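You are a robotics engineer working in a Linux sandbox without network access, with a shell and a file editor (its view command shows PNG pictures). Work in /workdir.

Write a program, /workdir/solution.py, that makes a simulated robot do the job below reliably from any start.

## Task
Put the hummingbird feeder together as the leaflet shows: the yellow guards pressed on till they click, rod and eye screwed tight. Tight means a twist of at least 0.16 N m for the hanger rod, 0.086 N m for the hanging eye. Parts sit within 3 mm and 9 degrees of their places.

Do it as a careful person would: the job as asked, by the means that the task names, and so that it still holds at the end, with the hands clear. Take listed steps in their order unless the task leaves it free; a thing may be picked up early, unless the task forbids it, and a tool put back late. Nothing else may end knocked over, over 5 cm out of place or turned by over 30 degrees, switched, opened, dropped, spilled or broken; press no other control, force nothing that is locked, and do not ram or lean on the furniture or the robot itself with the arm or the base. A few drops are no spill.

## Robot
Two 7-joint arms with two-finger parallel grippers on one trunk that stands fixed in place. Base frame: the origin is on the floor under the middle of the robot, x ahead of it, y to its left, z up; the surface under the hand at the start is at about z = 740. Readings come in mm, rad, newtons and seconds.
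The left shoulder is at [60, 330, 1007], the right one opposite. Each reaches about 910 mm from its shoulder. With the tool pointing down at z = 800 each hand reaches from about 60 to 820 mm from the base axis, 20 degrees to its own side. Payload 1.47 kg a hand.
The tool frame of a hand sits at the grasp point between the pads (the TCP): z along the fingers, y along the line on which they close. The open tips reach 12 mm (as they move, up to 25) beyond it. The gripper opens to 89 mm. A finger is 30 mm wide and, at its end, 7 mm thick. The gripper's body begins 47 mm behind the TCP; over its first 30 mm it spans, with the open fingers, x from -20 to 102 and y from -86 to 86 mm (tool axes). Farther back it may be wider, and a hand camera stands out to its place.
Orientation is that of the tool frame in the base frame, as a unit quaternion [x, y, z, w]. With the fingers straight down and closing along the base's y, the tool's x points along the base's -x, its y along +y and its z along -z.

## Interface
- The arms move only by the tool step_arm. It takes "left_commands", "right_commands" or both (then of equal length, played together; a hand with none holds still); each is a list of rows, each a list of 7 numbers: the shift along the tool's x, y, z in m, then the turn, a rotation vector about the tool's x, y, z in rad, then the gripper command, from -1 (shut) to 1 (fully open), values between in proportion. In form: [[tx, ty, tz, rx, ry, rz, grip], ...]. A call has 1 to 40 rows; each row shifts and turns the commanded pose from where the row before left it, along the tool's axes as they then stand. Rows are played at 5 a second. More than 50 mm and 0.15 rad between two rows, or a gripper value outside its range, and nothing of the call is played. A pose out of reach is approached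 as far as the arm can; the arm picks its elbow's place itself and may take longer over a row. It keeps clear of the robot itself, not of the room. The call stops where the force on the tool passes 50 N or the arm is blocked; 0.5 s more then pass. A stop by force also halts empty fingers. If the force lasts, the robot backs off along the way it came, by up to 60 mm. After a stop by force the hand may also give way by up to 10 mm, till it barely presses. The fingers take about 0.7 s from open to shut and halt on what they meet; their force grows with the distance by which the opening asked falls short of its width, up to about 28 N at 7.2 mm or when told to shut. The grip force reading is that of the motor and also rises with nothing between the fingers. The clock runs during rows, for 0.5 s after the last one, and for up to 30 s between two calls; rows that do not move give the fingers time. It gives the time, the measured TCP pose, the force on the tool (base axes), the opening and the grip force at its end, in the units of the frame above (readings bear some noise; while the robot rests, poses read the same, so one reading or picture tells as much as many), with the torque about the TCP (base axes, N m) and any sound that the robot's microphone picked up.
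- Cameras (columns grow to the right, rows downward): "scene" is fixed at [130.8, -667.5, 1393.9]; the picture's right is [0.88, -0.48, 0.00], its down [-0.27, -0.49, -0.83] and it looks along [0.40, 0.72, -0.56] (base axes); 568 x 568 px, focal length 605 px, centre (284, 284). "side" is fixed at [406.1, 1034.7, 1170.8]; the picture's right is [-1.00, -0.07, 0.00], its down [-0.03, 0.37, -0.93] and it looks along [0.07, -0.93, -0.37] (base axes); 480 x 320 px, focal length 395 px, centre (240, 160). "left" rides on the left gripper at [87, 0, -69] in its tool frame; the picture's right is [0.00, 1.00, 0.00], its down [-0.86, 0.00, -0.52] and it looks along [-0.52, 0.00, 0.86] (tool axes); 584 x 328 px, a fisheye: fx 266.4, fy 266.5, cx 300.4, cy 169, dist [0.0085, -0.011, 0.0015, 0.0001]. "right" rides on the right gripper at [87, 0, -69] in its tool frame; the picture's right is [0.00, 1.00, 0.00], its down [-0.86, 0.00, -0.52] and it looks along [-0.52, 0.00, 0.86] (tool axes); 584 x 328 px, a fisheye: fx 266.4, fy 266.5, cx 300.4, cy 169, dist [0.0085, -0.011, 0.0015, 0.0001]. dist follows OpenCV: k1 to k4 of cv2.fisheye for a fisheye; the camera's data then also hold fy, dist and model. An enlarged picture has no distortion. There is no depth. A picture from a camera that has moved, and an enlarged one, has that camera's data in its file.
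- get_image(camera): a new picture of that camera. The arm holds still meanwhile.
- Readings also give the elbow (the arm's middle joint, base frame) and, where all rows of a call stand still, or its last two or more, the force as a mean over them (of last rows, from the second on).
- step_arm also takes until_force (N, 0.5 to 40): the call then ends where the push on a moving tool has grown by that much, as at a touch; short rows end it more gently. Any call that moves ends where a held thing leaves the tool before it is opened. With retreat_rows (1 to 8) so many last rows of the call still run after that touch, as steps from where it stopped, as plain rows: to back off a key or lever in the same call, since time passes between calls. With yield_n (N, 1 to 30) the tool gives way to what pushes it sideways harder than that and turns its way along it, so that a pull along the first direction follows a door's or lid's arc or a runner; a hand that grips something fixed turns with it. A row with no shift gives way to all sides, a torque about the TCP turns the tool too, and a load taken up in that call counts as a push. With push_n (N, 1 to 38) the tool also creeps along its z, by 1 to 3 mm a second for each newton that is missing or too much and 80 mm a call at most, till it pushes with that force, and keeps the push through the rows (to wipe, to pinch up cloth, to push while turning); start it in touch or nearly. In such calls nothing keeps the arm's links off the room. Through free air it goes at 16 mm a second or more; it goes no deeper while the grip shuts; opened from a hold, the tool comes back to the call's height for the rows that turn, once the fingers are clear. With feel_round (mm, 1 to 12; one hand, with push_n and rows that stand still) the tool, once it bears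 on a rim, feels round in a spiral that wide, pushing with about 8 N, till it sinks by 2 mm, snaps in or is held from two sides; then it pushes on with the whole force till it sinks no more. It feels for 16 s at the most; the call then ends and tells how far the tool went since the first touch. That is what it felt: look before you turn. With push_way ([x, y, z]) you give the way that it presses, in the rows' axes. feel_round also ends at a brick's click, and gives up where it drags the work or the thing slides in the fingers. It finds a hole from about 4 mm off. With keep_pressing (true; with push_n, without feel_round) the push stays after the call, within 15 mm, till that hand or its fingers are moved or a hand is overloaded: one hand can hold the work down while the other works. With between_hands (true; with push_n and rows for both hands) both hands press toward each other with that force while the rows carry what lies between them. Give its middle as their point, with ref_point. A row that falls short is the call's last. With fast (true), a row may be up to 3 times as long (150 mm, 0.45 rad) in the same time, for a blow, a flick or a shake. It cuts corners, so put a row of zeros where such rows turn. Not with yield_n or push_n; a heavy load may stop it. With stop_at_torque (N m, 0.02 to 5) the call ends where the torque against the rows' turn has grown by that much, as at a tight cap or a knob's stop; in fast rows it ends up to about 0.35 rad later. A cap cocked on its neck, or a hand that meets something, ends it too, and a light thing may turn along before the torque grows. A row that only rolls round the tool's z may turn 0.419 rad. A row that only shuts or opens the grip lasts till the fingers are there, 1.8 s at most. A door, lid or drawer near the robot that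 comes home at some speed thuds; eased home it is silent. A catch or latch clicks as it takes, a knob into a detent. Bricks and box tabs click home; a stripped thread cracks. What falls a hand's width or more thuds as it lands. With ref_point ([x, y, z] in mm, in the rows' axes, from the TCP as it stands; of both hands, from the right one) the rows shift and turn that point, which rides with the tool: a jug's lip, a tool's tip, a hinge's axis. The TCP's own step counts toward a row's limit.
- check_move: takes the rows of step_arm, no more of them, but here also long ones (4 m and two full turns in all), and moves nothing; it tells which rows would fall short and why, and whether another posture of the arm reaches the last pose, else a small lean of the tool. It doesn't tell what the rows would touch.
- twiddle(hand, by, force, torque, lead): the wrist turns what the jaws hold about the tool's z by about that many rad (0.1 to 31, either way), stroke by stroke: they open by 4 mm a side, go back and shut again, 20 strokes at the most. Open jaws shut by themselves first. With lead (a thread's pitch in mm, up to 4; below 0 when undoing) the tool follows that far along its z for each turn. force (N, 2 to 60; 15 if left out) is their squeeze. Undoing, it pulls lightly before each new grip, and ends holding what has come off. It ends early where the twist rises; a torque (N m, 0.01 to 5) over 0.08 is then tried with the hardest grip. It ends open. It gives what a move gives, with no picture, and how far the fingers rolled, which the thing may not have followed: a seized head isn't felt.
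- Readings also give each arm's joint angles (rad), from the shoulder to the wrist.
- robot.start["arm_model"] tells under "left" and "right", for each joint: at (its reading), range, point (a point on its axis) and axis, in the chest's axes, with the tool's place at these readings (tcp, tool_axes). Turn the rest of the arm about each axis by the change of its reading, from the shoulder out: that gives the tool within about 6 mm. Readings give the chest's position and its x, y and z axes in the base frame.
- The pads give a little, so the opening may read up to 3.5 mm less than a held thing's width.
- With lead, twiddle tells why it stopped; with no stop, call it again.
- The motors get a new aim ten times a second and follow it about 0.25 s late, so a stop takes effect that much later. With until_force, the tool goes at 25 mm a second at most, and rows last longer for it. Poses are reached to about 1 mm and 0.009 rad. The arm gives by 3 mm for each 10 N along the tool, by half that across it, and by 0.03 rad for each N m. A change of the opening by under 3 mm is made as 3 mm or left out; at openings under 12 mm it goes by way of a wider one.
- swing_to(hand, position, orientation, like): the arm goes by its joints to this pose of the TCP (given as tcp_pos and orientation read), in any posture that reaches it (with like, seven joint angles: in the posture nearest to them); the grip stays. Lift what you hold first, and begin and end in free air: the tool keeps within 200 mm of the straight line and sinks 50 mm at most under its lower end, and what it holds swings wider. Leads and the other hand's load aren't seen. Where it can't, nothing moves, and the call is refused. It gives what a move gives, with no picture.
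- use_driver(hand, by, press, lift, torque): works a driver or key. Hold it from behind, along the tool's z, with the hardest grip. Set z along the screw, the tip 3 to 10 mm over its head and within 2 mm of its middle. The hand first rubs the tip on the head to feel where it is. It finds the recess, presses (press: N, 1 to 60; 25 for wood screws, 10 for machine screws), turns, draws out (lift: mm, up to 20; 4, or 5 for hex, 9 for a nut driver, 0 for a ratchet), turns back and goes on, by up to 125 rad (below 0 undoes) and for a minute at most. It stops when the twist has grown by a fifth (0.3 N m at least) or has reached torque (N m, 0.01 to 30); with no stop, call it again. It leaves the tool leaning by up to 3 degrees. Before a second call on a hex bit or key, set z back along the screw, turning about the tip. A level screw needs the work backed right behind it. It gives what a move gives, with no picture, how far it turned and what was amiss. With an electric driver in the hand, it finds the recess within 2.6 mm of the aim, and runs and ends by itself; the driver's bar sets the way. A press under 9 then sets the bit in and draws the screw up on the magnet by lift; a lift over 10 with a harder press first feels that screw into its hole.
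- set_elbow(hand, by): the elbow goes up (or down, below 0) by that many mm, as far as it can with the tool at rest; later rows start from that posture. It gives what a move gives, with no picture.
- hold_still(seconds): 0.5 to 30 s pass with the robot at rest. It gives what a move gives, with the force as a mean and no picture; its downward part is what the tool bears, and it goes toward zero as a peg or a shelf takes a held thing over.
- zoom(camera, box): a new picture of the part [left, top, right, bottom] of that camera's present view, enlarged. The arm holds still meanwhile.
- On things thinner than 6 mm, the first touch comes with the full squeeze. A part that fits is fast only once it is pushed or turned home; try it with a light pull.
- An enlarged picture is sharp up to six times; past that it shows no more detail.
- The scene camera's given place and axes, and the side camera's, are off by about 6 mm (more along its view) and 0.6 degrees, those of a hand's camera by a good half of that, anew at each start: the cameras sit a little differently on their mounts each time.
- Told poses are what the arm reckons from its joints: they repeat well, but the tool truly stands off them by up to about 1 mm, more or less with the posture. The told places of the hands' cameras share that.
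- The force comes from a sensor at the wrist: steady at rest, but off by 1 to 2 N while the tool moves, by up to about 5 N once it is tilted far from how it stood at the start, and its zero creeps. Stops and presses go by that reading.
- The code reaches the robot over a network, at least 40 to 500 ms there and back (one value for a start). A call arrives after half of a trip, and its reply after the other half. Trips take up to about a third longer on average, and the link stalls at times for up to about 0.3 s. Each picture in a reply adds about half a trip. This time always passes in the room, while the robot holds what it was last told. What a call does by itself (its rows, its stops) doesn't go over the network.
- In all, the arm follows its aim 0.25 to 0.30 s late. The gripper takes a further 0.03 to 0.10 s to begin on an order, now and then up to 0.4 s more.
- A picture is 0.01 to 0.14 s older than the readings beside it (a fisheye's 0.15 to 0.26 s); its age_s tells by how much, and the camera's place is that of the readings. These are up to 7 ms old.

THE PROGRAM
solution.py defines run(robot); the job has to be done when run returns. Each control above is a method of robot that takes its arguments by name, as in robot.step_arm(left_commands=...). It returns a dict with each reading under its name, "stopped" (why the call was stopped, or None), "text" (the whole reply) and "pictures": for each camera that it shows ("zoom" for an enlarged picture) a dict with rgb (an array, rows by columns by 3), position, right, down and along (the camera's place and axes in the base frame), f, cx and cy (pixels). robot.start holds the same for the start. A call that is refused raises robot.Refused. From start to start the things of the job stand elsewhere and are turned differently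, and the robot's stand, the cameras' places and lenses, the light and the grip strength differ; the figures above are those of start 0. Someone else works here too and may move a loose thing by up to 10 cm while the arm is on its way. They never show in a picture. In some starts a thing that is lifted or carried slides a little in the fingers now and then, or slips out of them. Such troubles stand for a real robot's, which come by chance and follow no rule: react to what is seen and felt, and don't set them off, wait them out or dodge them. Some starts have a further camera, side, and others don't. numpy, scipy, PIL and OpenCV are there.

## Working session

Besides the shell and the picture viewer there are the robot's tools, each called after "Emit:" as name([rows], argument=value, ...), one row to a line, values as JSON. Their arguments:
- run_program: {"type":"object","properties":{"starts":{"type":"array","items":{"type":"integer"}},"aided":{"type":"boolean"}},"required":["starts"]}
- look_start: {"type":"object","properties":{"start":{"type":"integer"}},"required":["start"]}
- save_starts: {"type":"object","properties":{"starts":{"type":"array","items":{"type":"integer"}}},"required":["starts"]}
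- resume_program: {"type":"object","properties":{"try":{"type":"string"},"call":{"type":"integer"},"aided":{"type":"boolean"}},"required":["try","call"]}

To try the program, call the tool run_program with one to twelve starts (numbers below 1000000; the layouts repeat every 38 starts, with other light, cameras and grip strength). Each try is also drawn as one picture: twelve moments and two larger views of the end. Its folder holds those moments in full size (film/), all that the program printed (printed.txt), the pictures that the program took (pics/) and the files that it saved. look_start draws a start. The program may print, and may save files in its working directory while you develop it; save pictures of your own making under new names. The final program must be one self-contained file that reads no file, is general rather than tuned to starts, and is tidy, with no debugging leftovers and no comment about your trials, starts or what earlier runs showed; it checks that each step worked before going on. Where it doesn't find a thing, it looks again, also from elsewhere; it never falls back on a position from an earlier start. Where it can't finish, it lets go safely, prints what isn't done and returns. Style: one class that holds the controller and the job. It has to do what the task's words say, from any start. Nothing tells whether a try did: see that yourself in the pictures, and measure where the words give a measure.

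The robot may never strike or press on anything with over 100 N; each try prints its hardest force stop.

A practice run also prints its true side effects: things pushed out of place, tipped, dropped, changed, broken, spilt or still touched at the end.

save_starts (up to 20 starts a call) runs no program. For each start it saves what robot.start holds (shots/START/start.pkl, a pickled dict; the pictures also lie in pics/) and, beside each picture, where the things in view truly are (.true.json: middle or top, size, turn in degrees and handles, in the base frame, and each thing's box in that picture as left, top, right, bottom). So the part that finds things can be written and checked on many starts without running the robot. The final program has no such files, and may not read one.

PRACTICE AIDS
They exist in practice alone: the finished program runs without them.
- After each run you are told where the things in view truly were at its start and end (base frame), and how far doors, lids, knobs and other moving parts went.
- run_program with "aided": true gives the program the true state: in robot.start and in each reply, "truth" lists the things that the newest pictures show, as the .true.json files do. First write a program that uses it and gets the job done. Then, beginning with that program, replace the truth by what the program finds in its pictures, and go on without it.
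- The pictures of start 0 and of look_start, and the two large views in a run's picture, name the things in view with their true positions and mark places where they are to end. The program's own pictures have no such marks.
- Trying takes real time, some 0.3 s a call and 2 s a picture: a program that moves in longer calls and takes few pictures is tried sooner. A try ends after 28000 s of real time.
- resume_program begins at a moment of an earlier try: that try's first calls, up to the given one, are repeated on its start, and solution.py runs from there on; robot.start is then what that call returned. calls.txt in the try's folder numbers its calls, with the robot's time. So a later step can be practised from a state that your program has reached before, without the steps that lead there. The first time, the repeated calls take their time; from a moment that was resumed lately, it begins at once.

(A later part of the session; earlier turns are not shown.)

```bash
cd /workdir && cat src/00_head.py src/10_geom.py src/15_parts.py
```

```text
"""Puts the hummingbird feeder together as its leaflet shows."""
import functools
import itertools
from types import SimpleNamespace as Record

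import cv2
import numpy as np
from scipy.optimize import least_squares
from scipy.spatial.transform import Rotation
# ---------------------------------------------------------------- geometry

UP = np.array([0.0, 0.0, 1.0])


def turn(axis, degrees):
    return cv2.Rodrigues(np.radians(degrees) * np.eye(3)['xyz'.index(axis)])[0]


def frame(place=(0, 0, 0), axes=None):
    T = np.eye(4)
    T[:3, 3] = place
    if axes is not None:
        T[:3, :3] = axes
    return T


def carry(T, points):
    return np.asarray(points, float) @ T[:3, :3].T + T[:3, 3]


def unit(v):
    v = np.asarray(v, float)
    return v / (np.linalg.norm(v, axis=-1, keepdims=True) + 1e-12)


def wrap(degrees, period=360.0):
    return (degrees + period / 2) % period - period / 2


def bearing(v):
    return float(np.degrees(np.arctan2(v[1], v[0])))


def heading(degrees):
    return turn('z', degrees)[:, 0]


def apart(a, b):
    return float(np.hypot(a[0] - b[0], a[1] - b[1]))


def lean(T):
    """Angle in degrees between a frame's z axis and the vertical."""
    return float(np.degrees(np.arccos(np.clip(T[2, 2], -1, 1))))


def nudge(T, step, axes=np.eye(3)):
    """A frame shifted by step[:3] and turned about its origin by the rotation vector step[3:], along axes."""
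    return frame(T[:3, 3] + axes @ step[:3], Rotation.from_rotvec(axes @ step[3:]).as_matrix() @ T[:3, :3])


def shifted(T, vector):
    return frame(T[:3, 3] + vector, T[:3, :3])


def raised(T, height):
    return shifted(T, UP * height)


def swung(T, centre, degrees):
    """A frame turned about the vertical through centre."""
    return frame(centre, turn('z', degrees)) @ frame(-centre) @ T


# ---------------------------------------------------------------- solids

def lathe(profile, colour=None, bore=0.0, T=np.eye(4), rims=None, petals=0.0):
    """A solid of revolution: (radius, height) pairs going up. rims lists those that are sharp; with
    petals, its outline is six arcs whose middles lie that far from the axis."""
    return Record(form='lathe', colour=colour, profile=np.array(profile, float), bore=bore, T=T, petals=petals,
                  rims=range(len(profile)) if rims is None else rims)


def block(low, high, colour=None, T=np.eye(4)):
    return Record(form='block', colour=colour, low=np.array(low, float), high=np.array(high, float), T=T)


def ring(radius, wire, colour, T):
    return Record(form='ring', colour=colour, radius=radius, wire=wire, T=T)


def spokes(count):
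    a = np.linspace(0, 2 * np.pi, count, endpoint=False)
    return a, np.stack([np.cos(a), np.sin(a), 0 * a], 1)


def scalloped(radius, petals, angle):
    off = (angle + np.pi / 6) % (np.pi / 3) - np.pi / 6
    return petals * np.cos(off) + np.sqrt(np.maximum((radius - petals) ** 2 - (petals * np.sin(off)) ** 2, 0))


def placed(solids, T):
    return [Record(**{**vars(solid), 'T': T @ solid.T}) for solid in solids]


def inside(solids, points):
    hit = np.zeros(points.shape[:-1], bool)
    for solid in solids:
        q = (points - solid.T[:3, 3]) @ solid.T[:3, :3]
        r = np.hypot(q[..., 0], q[..., 1])
        if solid.form == 'block':
            hit |= np.all((q > solid.low) & (q < solid.high), axis=-1)
        elif solid.form == 'ring':
            hit |= np.hypot(r - solid.radius, q[..., 2]) < 0.9 * solid.wire
        else:
            outer = np.interp(q[..., 2], solid.profile[:, 1], solid.profile[:, 0], left=-1, right=-1)
            if solid.petals:
                outer = (outer > 0) * scalloped(outer, solid.petals, np.arctan2(q[..., 1], q[..., 0]))
            hit |= (r < outer) & (r >= solid.bore)
    return hit


def skin(solid):
    """Points spread over a solid's surface."""
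    if solid.form == 'block':
        ticks = [np.linspace(a, b, 2 + int((b - a) / 6)) for a, b in zip(solid.low, solid.high)]
        return carry(solid.T, list(itertools.product(*ticks)))
    a, radial = spokes(36)
    if solid.form == 'ring':
        levels = [(solid.radius + solid.wire * x, solid.wire * z) for x, z, _ in spokes(4)[1]]
    else:
        levels = np.vstack([np.linspace(p, q, 2 + int((q[1] - p[1]) / 6))
                            for p, q in zip(solid.profile[:-1], solid.profile[1:])])
    petals = getattr(solid, 'petals', 0)
    return carry(solid.T, np.vstack([radial * (scalloped(r, petals, a)[:, None] if petals else r) + UP * z
                                     for r, z in levels]))


def solid_edges(solid, eye, gap):
    """Sharp edges and outlines of one solid seen from eye (its own frame): points, tangents, and a
    point just off each edge that lies in a neighbouring solid if the edge is only a seam."""
    out = []
    if solid.form == 'ring':
        _, radial = spokes(int(2 * np.pi * solid.radius / gap))
        along = np.cross(UP, radial)
        across = solid.wire * unit(np.cross(along, eye - solid.radius * radial))
        return [(p, along, p, p) for p in (solid.radius * radial + across, solid.radius * radial - across)]
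    if solid.form == 'block':
        for a, b, c in ((0, 1, 2), (1, 2, 0), (2, 0, 1)):
            n = max(2, int((solid.high[a] - solid.low[a]) / gap))
            for sb, sc in itertools.product((-1, 1), repeat=2):
                p = np.zeros((n, 3))
                p[:, a] = np.linspace(solid.low[a] + 0.7, solid.high[a] - 0.7, n)
                p[:, b] = solid.high[b] if sb > 0 else solid.low[b]
                p[:, c] = solid.high[c] if sc > 0 else solid.low[c]
                off = 0.3 * (sb * np.eye(3)[b] - sc * np.eye(3)[c])
                out.append((p, np.tile(np.eye(3)[a], (n, 1)), p + off, p - off))
        return out
    profile = solid.profile
    rims = [(*profile[i], 1) for i in solid.rims if profile[i, 0] > 0]
    if solid.bore:
        rims += [(solid.bore, profile[0, 1], -1), (solid.bore, profile[-1, 1], -1)]
    for r, z, side in rims:
        a, radial = spokes(int(np.clip(2 * np.pi * r / gap, 12, 120)))
        p = radial * (scalloped(r, solid.petals, a)[:, None] if solid.petals and side > 0 else r) + UP * z
        beside = p + 0.3 * side * radial + UP * (-0.1 if z == profile[-1, 1] else 0.1)
        out.append((p, unit(np.roll(p, -1, axis=0) - np.roll(p, 1, axis=0)), beside, beside))
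    for (r0, z0), (r1, z1) in zip(profile[:-1], profile[1:]):
        if z1 - z0 < 1.5 or solid.petals:
            continue
        cosine = (r0 + (r1 - r0) / (z1 - z0) * (eye[2] - z0)) / (np.hypot(eye[0], eye[1]) + 1e-9)
        if abs(cosine) >= 1:
            continue
        u = np.linspace(0, 1, max(2, int((z1 - z0) / gap)) + 2)[1:-1, None]
        for a in np.arctan2(eye[1], eye[0]) + np.array([-1, 1]) * np.arccos(cosine):
            radial = np.array([np.cos(a), np.sin(a), 0])
            low, high = radial * r0 + UP * z0, radial * r1 + UP * z1
            p = low + u * (high - low)
            out.append((p, np.tile(unit(high - low), (len(p), 1)), p + 0.3 * radial, p + 0.3 * radial))
    return out


def hidden(solids, points, eye):
    """Which points have a solid between them and the eye."""
    toward = unit(eye - points)
    hit = inside(solids, points[:, None] + toward[:, None] * np.geomspace(0.5, 110, 44)[None, :, None]).any(axis=1)
    for solid in solids:
        if solid.form == 'lathe':       # the samples above can pass through a thin plate
            axis = solid.T[:3, 2]
            run = (solid.profile[:, 1].mean() - (points - solid.T[:3, 3]) @ axis) / (toward @ axis + 1e-9)
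            hit |= (run > 3) & inside([solid], points + run[:, None] * toward)
    return hit


def visible_edges(solids, eye, gap, screens=()):
    """Points and tangents of the edges that show from eye; screens are further solids in the way."""
    pieces = []
    for solid in solids:
        for p, t, a, b in solid_edges(solid, (eye - solid.T[:3, 3]) @ solid.T[:3, :3], gap):
            pieces.append(np.hstack([carry(solid.T, p), t @ solid.T[:3, :3].T,
                                     carry(solid.T, a), carry(solid.T, b)]))
    p, t, a, b = np.split(np.vstack(pieces), 4, axis=1)
    keep = ~(inside(solids, a) | inside(solids, b))
    p, t = p[keep], t[keep]
    keep = ~hidden(list(solids) + list(screens), p, eye)
    return p[keep], t[keep]
# ---------------------------------------------------------------- the parts
# Each part's frame lies in the middle of its underside, z up its hole; a perch's arm runs along x,
# and the eye's ring faces along y. Lengths are in mm.

PORT_RADIUS, POST_RADIUS = 47.0, 78.0       # where the cover's round and square pegs stand
PLATE, HUB_TOP, PORT_TOP, POST_TOP = 4.0, 20.0, 24.0, 18.5
RIM, STUD_TOP = 35.7, 68.0
FLOWER_TOP, GUARD_TOP, MOAT_TOP, COLLAR_TOP, ROD_TOP = 10.0, 14.0, 24.0, 96.0, 129.0
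MAT_THICKNESS = 6.0
QUARTERS = [frame(axes=turn('z', 90 * k)) for k in range(4)]

UPRIGHT, LYING, UPSET = np.eye(3), turn('y', 90) @ turn('z', 90), turn('x', 180)


def kind_of_part(count, solids, beads, handles, rests, rights):
    """solids is its look; beads are the cylinders (x, y, bottom, top, radius) that it takes up;
    handles are (width, bottom, top, degrees between grips) of the stretches that can be gripped;
    rests are (attitude, degrees after which its look repeats, step) of the ways that it can lie;
    rights is the lean, in degrees, from which it safely falls back upright."""
    skins = [skin(solid) for solid in solids]
    points = np.vstack(skins + [np.zeros(3)])
    hulls = [skin(lathe([(r, low), (r, high)], T=frame([x, y, 0]))) for x, y, low, high, r in beads]
    return Record(count=count, solids=solids, skins=skins, points=points, hulls=hulls, colour=solids[0].colour,
                  middle=(points.min(axis=0) + points.max(axis=0)) / 2, beads=np.array(beads, float),
                  size=np.linalg.norm(np.ptp(points, axis=0)) / 2, handles=handles, rests=rests, rights=rights)


KINDS = {
    'basin': kind_of_part(
        1, [lathe([(82, RIM - 1), (82, RIM - 0.7)], 'white', bore=81.9, rims=[]),
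            lathe([(3.9, 35), (3.9, STUD_TOP - 1.6), (2.85, STUD_TOP)], 'yellow', rims=[2])],
        [(0, 0, 0, RIM, 82), (0, 0, RIM, STUD_TOP, 7)],
        [(7.8, 40, 66, 15)], [(UPRIGHT, 1, 1)], 8),
    'cover': kind_of_part(
        1, [lathe([(92, 0.6), (92, PLATE - 0.6)], 'red'), lathe([(14, PLATE), (14, HUB_TOP)], 'red', bore=4.5)]
        + [lathe([(3.9, PLATE), (3.9, PORT_TOP - 2), (3.25, PORT_TOP)], 'red', rims=[2],
                 T=T @ frame([PORT_RADIUS, 0, 0])) for T in QUARTERS]
        + [block([POST_RADIUS - 2.75, -2.75, PLATE], [POST_RADIUS + 2.75, 2.75, POST_TOP], 'red', T)
           for T in QUARTERS],
        [(0, 0, 0, PLATE, 92), (0, 0, PLATE, HUB_TOP, 14)]
        + [(*r * T[:2, 0], PLATE, top, 4) for T in QUARTERS
           for r, top in ((PORT_RADIUS, PORT_TOP), (POST_RADIUS, POST_TOP))],
        [(28, 7, HUB_TOP, 15)], [(UPRIGHT, 90, 5)], 8),
    'flower': kind_of_part(
        4, [lathe([(18, 0.4), (18, 7.4), (16.1, 9.4)], 'white', bore=4.45, petals=8)],
        [(0, 0, 0, FLOWER_TOP, 18)],
        [(34, 1.5, 8, 60)], [(UPRIGHT, 60, 12), (UPSET, 60, 12), (LYING, 360, 15)], 30),
    'guard': kind_of_part(
        4, [lathe([(8.47, 0), (8.47, 11.5), (5.95, GUARD_TOP)], 'yellow'),
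            lathe([(1.7, 14.1), (1.7, 14.11)], rims=[1]), lathe([(4.2, -0.11), (4.2, -0.1)], rims=[0])],
        [(0, 0, 0, GUARD_TOP, 8.5)],
        [(17, 2.5, 11.5, 15)], [(UPRIGHT, 1, 1), (UPSET, 1, 1), (LYING, 360, 15)], 22),
    'perch': kind_of_part(
        4, [block([-7.15, -7.15, 0], [7.15, 7.15, 14.4], 'black'), block([-3.25, -3.25, 14.5], [3.25, 3.25, 14.51]),
            block([6, -2.7, 0], [30.5, 2.7, 4.2], 'black'),
            lathe([(1, -22), (2.45, -20), (2.45, 20), (1, 22)], 'black', rims=[],
                  T=frame([31.3, 0, 2.45], turn('x', 90)))],
        [(0, 0, 0, 14.4, 9.5), (13, 0, 0, 5, 4), (22, 0, 0, 5, 4)] + [(31, y, 0, 5, 4) for y in range(-18, 19, 6)],
        [(14.4, 2.5, 14.4, 180), (14.4, 6, 14.4, 90)], [(UPRIGHT, 360, 8)], 18),
    'rod': kind_of_part(
        1, [lathe([(11.8, 0), (11.8, 20), (4.4, 25)], 'red'), lathe([(4.4, 25), (4.4, COLLAR_TOP - 2.5)], 'yellow'),
            lathe([(8.9, COLLAR_TOP - 2.5), (8.9, COLLAR_TOP)], 'yellow'),
            lathe([(2.95, COLLAR_TOP), (2.95, ROD_TOP - 1.2), (2, ROD_TOP)], 'yellow', rims=[2])],
        [(0, 0, 0, 25, 12), (0, 0, 93, COLLAR_TOP, 9)] + [(0, 0, z, z + 13, 5) for z in range(25, 117, 13)],
        [(6, 99, 128, 15), (23.6, 1, 20, 15)], [(UPRIGHT, 1, 1), (LYING, 360, 5)], 3),
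    'moat': kind_of_part(
        1, [lathe([(25, 0), (25, MOAT_TOP)], 'red', bore=22.4),
            lathe([(6.55, 0), (6.55, MOAT_TOP)], 'red', bore=3.45, rims=[1]), lathe([(23, 0.1), (23, 2.5)], rims=[])],
        [(0, 0, 0, MOAT_TOP, 25)],
        [(50, 6, MOAT_TOP, 15)], [(UPRIGHT, 1, 1), (UPSET, 1, 1), (LYING, 360, 15)], 30),
    'eye': kind_of_part(
        1, [lathe([(10.6, 0), (10.6, 16), (4.5, 20)], 'black', rims=[0, 1]),
            lathe([(3.15, -0.11), (3.15, -0.1)], rims=[0]), ring(11, 1.7, 'yellow', frame([0, 0, 29.3], turn('x', 90)))],
        [(0, 0, 0, 18, 10.7), (0, 0, 18, 42, 11)],
        [(3.4, 22, 41, 180), (21, 1, 16, 15)], [(LYING, 360, 10), (UPRIGHT, 180, 15)], 19),
}


def resting(kind, axes, place, ground):
    """The frame of a part that rests on the ground with these axes, its middle over place."""
    model = KINDS[kind]
    return frame([*(place[:2] - (axes @ model.middle)[:2]), ground - (model.points @ axes[2]).min()], axes)


def middle(part):
    return carry(part.T, KINDS[part.kind].middle)


def columns(kind, T):
    """The upright cylinders (x, y, bottom, top, radius) that hold a part with this frame."""
    x, y, low, high, radius = KINDS[kind].beads.T
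    centre, half = carry(T, np.stack([x, y, (low + high) / 2], 1)), (high - low) / 2
    cosine, sine = abs(T[2, 2]), np.hypot(T[0, 2], T[1, 2])
    rise = half * cosine + radius * sine
    return np.column_stack([centre[:, :2], centre[:, 2] - rise, centre[:, 2] + rise, np.hypot(radius, half * sine)])
```

```bash
cd /workdir && cat src/20_cam.py src/30_find.py src/40_hand.py
```

```text
# ---------------------------------------------------------------- pictures

def make_view(picture, floor, mount):
    """A picture with its camera, in heights above floor. mount is the camera's true frame within its
    told one, or None while that isn't known."""
    axes = np.array([picture['right'], picture['down'], picture['along']], float).T
    told = frame(picture['position'] - UP * floor, Rotation.from_matrix(axes).as_matrix())
    return Record(rgb=np.asarray(picture['rgb']), told=told, T=told if mount is None else told @ mount,
                  f=picture['f'], centre=np.array([picture['cx'], picture['cy']], float) - 0.5,
                  dist=picture.get('dist'), rough=mount is None, tone=None, screens=[])


def project(view, points, T=None):
    T = view.T if T is None else T
    q = (np.asarray(points, float) - T[:3, 3]) @ T[:3, :3]
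    if view.dist is None:
        return view.centre + view.f * q[..., :2] / np.maximum(q[..., 2:], 1e-3)
    r = np.linalg.norm(q[..., :2], axis=-1, keepdims=True) + 1e-9
    a = np.arctan2(r, q[..., 2:])
    return view.centre + view.f * a * np.polyval([*view.dist[::-1], 1], a * a) * q[..., :2] / r


def sight(view, pixels):
    """Unit rays through pixels, in the base frame."""
    q = (np.asarray(pixels, float) - view.centre) / view.f
    r = np.linalg.norm(q, axis=-1, keepdims=True) + 1e-9
    a = np.arctan(r) if view.dist is None else r / np.polyval([*view.dist[::-1], 1], r * r)
    return np.concatenate([np.sin(a) * q / r, np.cos(a)], axis=-1) @ view.T[:3, :3].T


def on_level(view, pixels, z):
    ray = sight(view, pixels)
    return view.T[:3, 3] + ray * (z - view.T[2, 3]) / np.minimum(ray[..., 2:], -1e-3)


def in_picture(view, pixels, border=2):
    height, width = view.rgb.shape[:2]
    return np.all((pixels >= border) & (pixels <= np.array([width, height]) - 1 - border), axis=-1)


def all_pixels(view):
    return np.dstack(np.indices(view.rgb.shape[:2])[::-1])


def sample(image, pixels):
    flat = np.asarray(pixels, np.float32).reshape(-1, 2)
    rows = -(-len(flat) // 1000)
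    grid = np.resize(flat, (rows, 1000, 2))
    out = cv2.remap(image, grid, None, cv2.INTER_LINEAR, borderMode=cv2.BORDER_REPLICATE)
    return out.reshape(rows * 1000, -1)[:len(flat)].reshape(*np.shape(pixels)[:-1], -1)


def tone(view):
    """The picture as smoothed log colour, in which a change of hue counts for more than a shadow."""
    if view.tone is None:
        logs = np.log(cv2.GaussianBlur(view.rgb.astype(np.float32), (0, 0), 1.0) + 25)
        grey = logs.mean(axis=2, keepdims=True)
        view.tone = 2 * logs - 1.3 * grey
    return view.tone


def edge_normals(view, points, tangents):
    pixels = project(view, points)
    along = unit(project(view, points + 0.1 * tangents) - pixels)
    return pixels, np.stack([-along[:, 1], along[:, 0]], 1)


def nearest_edges(view, pixels, normals, span):
    """Along each normal, the offset in pixels of the best edge within span, and its strength."""
    offsets = np.arange(-int(span) - 2, int(span) + 3)
    line = sample(tone(view), pixels[:, None] + normals[:, None] * offsets[None, :, None])
    slope = np.linalg.norm(line[:, 2:] - line[:, :-2], axis=2)
    before, here, after = slope[:, :-2], slope[:, 1:-1], slope[:, 2:]
    offsets = offsets[2:-2]
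    merit = ((here >= before) & (here > after)) * np.sqrt(here) * np.exp(-(offsets / span) ** 2 * 1.5)
    best = merit.argmax(axis=1)
    before, here, after, merit = (a[np.arange(len(best)), best] for a in (before, here, after, merit))
    fraction = np.clip(0.5 * (before - after) / np.minimum(before - 2 * here + after, -1e-9), -0.5, 0.5)
    return offsets[best] + fraction, here * (merit > 0) * in_picture(view, pixels, span)


def edge_fit(views, place, guess, spread, spans=(1.6, 1.0, 0.6, 0.4), gap=1.2):
    """Refines the parameters guess so that a model's edges fall on those in the pictures.
    place(parameters, view) gives the solids, their frame and the camera's frame; spread is how far
    each parameter may be off; spans are the search widths in mm. Gives the parameters and the
    share of the edges that were met."""
    x, spread = np.array(guess, float), np.array(spread, float)
    steps = np.diag(spread * 1e-3)
    share = 0.0
    for stage, span in enumerate(spans):
        if stage in (0, len(spans) - 2):
            models = []
            for view in views:
                solids, T, camera = place(x, view)
                back = np.linalg.inv(T)
                models.append(visible_edges(solids, carry(back, camera[:3, 3]), gap, placed(view.screens, back)))
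        for _ in range(3):
            rows, misses, weights, met = [], [], [], []
            for view, (points, tangents) in zip(views, models):
                if len(points) < 8:
                    continue
                _, T, camera = place(x, view)
                seen = Record(**{**vars(view), 'T': camera, 'tone': tone(view)})
                pixels, normals = edge_normals(seen, carry(T, points), tangents @ T[:3, :3].T)
                scale = view.f / np.linalg.norm(carry(T, points).mean(axis=0) - camera[:3, 3])
                width = max(2.0, span * scale)
                offset, strength = nearest_edges(seen, pixels, normals, width)
                moved = [place(x + step, view) for step in steps]
                rows.append(np.stack([((project(view, carry(M, points), C) - pixels) * normals).sum(axis=1)
                                      for _, M, C in moved], 1) / (1e-3 * scale))
                misses.append(offset / scale)
                weights.append(np.clip(strength / 0.15, 0, 1) ** 2 / (1 + (offset / (0.4 * width)) ** 2) ** 2)
                met.append(((np.abs(offset) < max(1.0, 0.3 * scale)) & (strength > 0.035))[in_picture(view, pixels)])
            if not rows:
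                return x, 0.0
            J, miss, weight = np.vstack(rows), np.concatenate(misses), np.concatenate(weights)
            x = x + spread * np.linalg.solve(J.T @ (J * weight[:, None]) + np.eye(len(x)),
                                             J.T @ (miss * weight) - (x - guess) / spread)
            met = np.concatenate(met)
            share = float(met.sum() / max(len(met), 8))
    return x, share


def edge_field(view, shrink):
    """Edge direction (as a doubled angle) times a saturating strength, in a shrunken picture."""
    small = cv2.resize(tone(view), None, fx=shrink, fy=shrink, interpolation=cv2.INTER_AREA)
    gx, gy = (cv2.Sobel(small, cv2.CV_32F, dx, 1 - dx) / 4 for dx in (1, 0))
    field = np.dstack([(gx * gx - gy * gy).sum(axis=2), 2 * (gx * gy).sum(axis=2)])
    field /= (gx * gx + gy * gy).sum(axis=2, keepdims=True) + 0.07 ** 2
    return cv2.GaussianBlur(field, (0, 0), 0.8)


def edge_search(view, solids, frames, span, grain=0.45, normal=UP, gap=1.5):
    """Slides the model's edges over the picture, by up to span mm from each of the frames and across
    normal. Gives (score, frame) for each, the best first."""
    scale = view.f / np.linalg.norm(frames[0][:3, 3] - view.T[:3, 3])
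    shrink = min(1.0, 1 / (scale * grain))
    reach = int(np.ceil(span * scale * shrink))
    field = cv2.copyMakeBorder(edge_field(view, shrink), *[reach] * 4, cv2.BORDER_CONSTANT)
    found = []
    for T in frames:
        back = np.linalg.inv(T)
        points, tangents = visible_edges(solids, carry(back, view.T[:3, 3]), gap, placed(view.screens, back))
        points = carry(T, points)
        pixels, normals = edge_normals(view, points, tangents @ T[:3, :3].T)
        seen = in_picture(view, pixels, 2 / shrink)
        if seen.sum() < 12:
            found.append((0.0, T))
            continue
        cells = np.round((pixels[seen] + 0.5) * shrink - 0.5).astype(int)
        (nx, ny), low, high = normals[seen].T, cells.min(axis=0), cells.max(axis=0)
        stencil = np.zeros((*(high - low + 1)[::-1], 2), np.float32)
        np.add.at(stencil, tuple((cells - low).T[::-1]), np.stack([nx * nx - ny * ny, 2 * nx * ny], 1))
        window = field[low[1]:high[1] + 2 * reach + 1, low[0]:high[0] + 2 * reach + 1]
        _, score, _, where = cv2.minMaxLoc(cv2.matchTemplate(window, stencil, cv2.TM_CCORR))
        middle = points[seen].mean(axis=0)
        ray = sight(view, project(view, middle) + (np.array(where) - reach) / shrink)
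        shift = view.T[:3, 3] + ray * ((middle - view.T[:3, 3]) @ normal) / (ray @ normal) - middle
        found.append((score / (seen.sum() + 8), frame(T[:3, 3] + shift, T[:3, :3])))
    return sorted(found, key=lambda pair: -pair[0])
# ---------------------------------------------------------------- finding parts

def mat_colour(view):
    """The mat's colour straight below the camera, or None where it hardly shows there."""
    r, g, b = view.rgb[sight(view, all_pixels(view))[..., 2] < -0.85].T + 4.0
    teal = (g > 1.15 * r) & (b > 1.05 * r) & (g > 40)
    return np.median(np.stack([r[teal], g[teal], b[teal]]), axis=1) if teal.sum() > 3000 else None


def colour_masks(view, mat):
    """Which pixels have which colour, judged against the mat's so that the light doesn't matter."""
    r, g, b = np.moveaxis(np.log((cv2.GaussianBlur(view.rgb.astype(np.float32), (0, 0), 0.8) + 4) / mat), 2, 0)
    warmth, yellowness = r - g, g - b
    red = warmth > 0.7 + 0.9 * np.maximum(yellowness, 0)
    yellow = (yellowness > 0.35) & (yellowness > 1.9 * (warmth - 0.25)) & (g > -1.6)
    grey = (warmth > 0.2) & (warmth < 0.47) & (yellowness < 0.16)
    black = (grey & (g < -0.45)) | ((g < -0.9) & (warmth > 0.1) & (warmth < 0.5)) | (g < -1.5)
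    return {'red': red, 'yellow': yellow, 'white': grey & (g > -0.35), 'black': black & ~red & ~yellow,
            'mat': (warmth < 0.2) & (np.abs(yellowness) < 0.2) & (g > -1.3)}


def paint(view, clouds, grow=0):
    """The pixels covered by the convex hulls of these clouds of points."""
    mask = np.zeros(view.rgb.shape[:2], np.uint8)
    for points in clouds:
        pixels = np.clip(project(view, points), -4000, 4000)
        cv2.fillConvexPoly(mask, cv2.convexHull(np.round(pixels * 4).astype(np.int32)), 1, shift=2)
    return (cv2.dilate(mask, np.ones((2 * grow + 1,) * 2, np.uint8)) if grow else mask) > 0


def outline(view, kind, T):
    """The pixels that a part covers with its main colour."""
    model = KINDS[kind]
    return paint(view, [carry(T, points) for solid, points in zip(model.solids, model.skins)
                        if solid.colour == model.colour])


def surroundings(view, part, margin):
    """The pixels within margin mm of all that a part takes up."""
    grow = int(np.ceil(margin * view.f / np.linalg.norm(middle(part) - view.T[:3, 3])))
    return paint(view, [carry(part.T, hull) for hull in KINDS[part.kind].hulls], grow)


def overlap(view, masks, kind, T):
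    """How well a part's outline and the patch of its colour there agree, from 0 to 1."""
    colour = KINDS[kind].colour
    others = [carry(T, points) for solid, points in zip(KINDS[kind].solids, KINDS[kind].skins)
              if solid.colour not in (colour, None)]
    open_view = ~paint(view, others + [skin(screen) for screen in view.screens])
    drawn = outline(view, kind, T) & open_view
    _, labels = cv2.connectedComponents((masks[colour] & open_view).astype(np.uint8))
    patch = np.isin(labels, np.unique(labels[drawn])) & (labels > 0)
    return (drawn & patch).sum() / max((drawn | patch).sum(), 1)


def refine(view, solids, frames, span, spread, axes=np.eye(3), normal=UP):
    """The frame, near one of frames, at which a model fits a picture best, and how well it does. It is
    sought within span across normal; spread is how far it may then be off, along and about axes."""
    T = edge_search(view, solids, frames, span, normal=normal)[0][1]
    height, eye = T[2, 3], view.T[:3, 3]
    if view.rough:      # the camera may stand nearer or farther than told
        depths = [shifted(T, unit(T[:3, 3] - eye) * depth) for depth in range(-16, 17, 4)]
        T, spread = edge_search(view, solids, depths, 3)[0][1], (3, 3, 3, *spread[3:])
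    step, share = edge_fit([view], lambda x, seen: (solids, nudge(T, x, axes), seen.T), np.zeros(6), spread)
    T = nudge(T, step, axes)
    if view.rough:
        T = shifted(T, (T[:3, 3] - eye) * (height - T[2, 3]) / (T[2, 3] - eye[2]))
    return T, share


def freedom(T, level=True):
    """How far a resting part's place and turn may be off a first guess, in mm and rad."""
    if not level:
        return (2, 2, 3, 0.15, 0.15, 0.15)
    return (2, 2, 0.05, 1e-5, 1e-5, 0.1) if abs(T[2, 2]) > 0.99 else (2, 2, 0.5, 0.02, 0.02, 0.1)


def kinds_for(colour, area):
    """The kinds of part that a patch of this colour and area (mm²) may belong to."""
    if area > 6000:
        return {'white': ['basin'], 'red': ['cover']}.get(colour, [])
    return {'white': ['flower'], 'red': ['moat', 'rod'], 'yellow': ['guard'], 'black': ['perch', 'eye']}[colour]


def identify(view, masks, kinds, ray, ground, level):
    """The kind, frame and quality of the part that best explains what lies along a ray."""
    best = (None, None, 0.0)
    for kind in kinds:
        model = KINDS[kind]
        body = np.vstack([points for solid, points in zip(model.solids, model.skins) if solid.colour == model.colour])
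        body = (body.min(axis=0) + body.max(axis=0)) / 2 if kind != 'basin' else UP * RIM
        for rank, (attitude, period, step) in enumerate(model.rests):
            frames = []
            for yaw in range(0, period, step):
                T = resting(kind, turn('z', yaw) @ attitude, np.zeros(3), ground)
                centre = carry(T, body)
                T[:3, 3] += view.T[:3, 3] + ray * (centre[2] - view.T[2, 3]) / ray[2] - centre
                frames.append(T)
            T, share = refine(view, model.solids, frames, min(8 + model.size / 2, 45), freedom(frames[0], level))
            quality = share * overlap(view, masks, kind, T) * (0.85 if rank else 1.0)
            if quality > best[2]:
                best = (kind, T, quality)
            if quality > 0.65:
                return best
    return best
# ---------------------------------------------------------------- the hands

HANDS = ('left', 'right')
FULLY_OPEN = 88.8
PAD_HALF, PAD_LENGTH = 15.0, 35.0
TOOL_LENGTH, WRIST_OFFSET, ARM_REACH = 247.0, 76.0, 634.0
ROLL_RANGE = 150.0          # degrees that the hand may turn either way from facing away from its shoulder
EASY_POSTURE = [0.0, 0.2, 0.0, 1.5, 0.0, 1.3, 0.0]      # joint angles with the elbow up


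def tool_axes(yaw, pitch=0.0):
    """Fingers down, the camera standing out toward yaw; a pitch above 0 raises the camera."""
    return turn('z', yaw) @ np.diag([1.0, -1.0, -1.0]) @ turn('y', pitch)


def rolled(T, degrees):
    """A tool's pose turned about its own z axis; anticlockwise from above where it points down."""
    return T @ frame(axes=turn('z', -degrees))


def tool_swing(T):
    """The rotation vector that leans a tool off the vertical."""
    axis = np.cross(-UP, T[:3, 2])
    return unit(axis) * np.arctan2(np.linalg.norm(axis), -T[2, 2])


def tool_yaw(T):
    """A tool's yaw once its swing is taken out."""
    return bearing(T[:2, 0] + T[:2, 2] * T[2, 0] / (1 - T[2, 2]))


def tip_reach(opening):
    """How far the fingertips stand beyond the TCP."""
    return np.sqrt(55.0 ** 2 - (opening / 2 - 9) ** 2) - 29.9


def finger_solids(opening):
    half, tip = opening / 2, tip_reach(opening)
    return [block([-16.5, min(side * (half + a), side * (half + b)), -47],
                  [16.5, max(side * (half + a), side * (half + b)), tip - back])
            for side in (-1, 1) for a, b, back in ((-0.5, 10, -1.5), (9, 18, 9), (17, 34, 40))]


@functools.lru_cache(None)
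def hand_balls(opening):
    """Balls (x, y, z, radius) in the tool's frame that outline the gripper, its camera and the wrist."""
    half, tip = opening / 2, tip_reach(opening)
    balls = [(x, side * (half + out), tip - back, 0) for x in np.linspace(-PAD_HALF, PAD_HALF, 7) for side in (-1, 1)
             for out, back in ((0, 0), (4, 0), (7.5, 0), (9, 11), (16, 17), (17, 33), (30, 40), (41, 50))]
    balls += [(x, y, -57, 10) for x in (-10, 10) for y in np.linspace(-half - 32, half + 32, 9)]
    balls += [(x, y, z, 10) for x in (30, 50, 70, 92) for y in (-25, 0, 25) for z in (-57, -85)]
    balls += [(0, 0, -115, 44), (0, 0, -150, 50), (0, 0, -190, 55), (0, 0, -240, 68)]
    return np.array(balls, float)


def hand_columns(T, opening):
    balls = hand_balls(round(opening))
    centre, radius = carry(T, balls[:, :3]), balls[:, 3]
    return np.column_stack([centre[:, :2], centre[:, 2] - radius, centre[:, 2] + radius, radius])


def gaps(movers, standing):
    """For each pair of a moving and a standing column: the gap sideways, and that from above."""
    sideways = np.hypot(movers[:, None, 0] - standing[:, 0], movers[:, None, 1] - standing[:, 1])
    return sideways - movers[:, None, 4] - standing[:, 4], movers[:, None, 2] - standing[:, 3]


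def clearance(movers, standing):
    """The least gap between two sets of columns; one from above counts more, as heights are better known."""
    sideways, above = gaps(movers, standing)
    return np.maximum(sideways, 5 * above).min(initial=100.0)


def jaw_opening(width):
    """The opening with which to come at a thing of this width."""
    return min(FULLY_OPEN, max(width + 12, 20))


def grips(part, ground, pitches):
    """Ways to grip a resting part with the jaws closing level, whatever is around it. hold is the
    tool's frame within the part's, and pinch the point of its axis between the pads; the cost grows
    with the pitch and with a grip near a pad's edge."""
    model, axis, back = KINDS[part.kind], part.T[:3, 2], np.linalg.inv(part.T)
    points = carry(part.T, model.points)
    standing = abs(axis[2]) > 0.7
    found = []
    for rank, (width, low, high, step) in enumerate(model.handles):
        line = carry(part.T, UP * np.arange(low, high + 0.1, 0.5)[:, None])
        if standing:
            yaws, tips = bearing(part.T[:, 0]) + np.arange(0, 360, step), line[:, 2].min()
        elif step <= 60:
            yaws, tips = bearing(axis) + np.array([0, 180]), line[:, 2].min() - 9
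        else:
            continue
        tip, tips = tip_reach(width), max(tips, ground + 1.0)
        for pitch, shift in itertools.product(pitches, np.arange(-24, 25, 2)):
            for index, yaw in enumerate(yaws):
                axes = tool_axes(yaw, pitch)
                T = frame(line.mean(axis=0) + shift * heading(yaw) - tip * axes[:, 2], axes)
                T[2, 3] += tips - (T[2, 3] + tip * axes[2, 2] - PAD_HALF * abs(axes[2, 0]))
                if index == 0 or step > 60 or not standing:
                    x, _, z = ((line - T[:3, 3]) @ axes).T
                    held = (np.abs(x) < PAD_HALF) & (z < tip) & (z > tip - PAD_LENGTH)
                    sound = held.sum() >= 7 and fits_between_jaws((points - T[:3, 3]) @ axes, width)
                    cost = sound and (rank + abs(pitch) / 12 + abs(x[held].mean()) / 5 + 20 / held.sum())
                if sound:
                    found.append(Record(hold=back @ T, pinch=carry(back, line[held].mean(axis=0)), handle=rank,
                                        width=width, cost=cost))
    return sorted(found, key=lambda grip: grip.cost)


def fits_between_jaws(points, width):
    """Whether a part's points (in the tool's frame) keep out of the closing fingers and the palm."""
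    x, y, z = np.abs(points[:, 0]), np.abs(points[:, 1]), points[:, 2]
    behind = tip_reach(width) - z
    outer = jaw_opening(width) / 2 + np.interp(behind, [0, 11, 17, 33, 50], [9, 10, 17, 18, 42])
    fingers = (x < PAD_HALF + 1.5) & (behind > -1) & (y > width / 2 + 1.8) & (y < outer)
    palm = (z < -41) & (points[:, 0] > -26) & (points[:, 0] < 106) & (y < 60)
    return not (fingers | palm).any()


def landings(kind, choices, wanted, play):
    """Those grips with which the wrist can tip a part to within play degrees of the wanted lean and
    set it down; landing is the tool's pose for that, with the part over the origin."""
    for grip in choices:
        best = None
        for pitch in range(-30, 67, 3):
            axes = tool_axes(0, pitch) @ grip.hold[:3, :3].T
            off = abs(lean(axes) - wanted)
            if off <= play:
                T = resting(kind, axes, np.zeros(3), 0.0) @ grip.hold
                drop = max(0.0, 1.2 - hand_columns(T, grip.width)[:, 2].min())
                cost = grip.cost + off / 6 + drop + abs(pitch) / 15
                if drop < 8 and (best is None or cost < best.cost):
                    best = Record(**{**vars(grip), 'cost': cost, 'landing': raised(T, drop)})
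        if best:
            yield best
```

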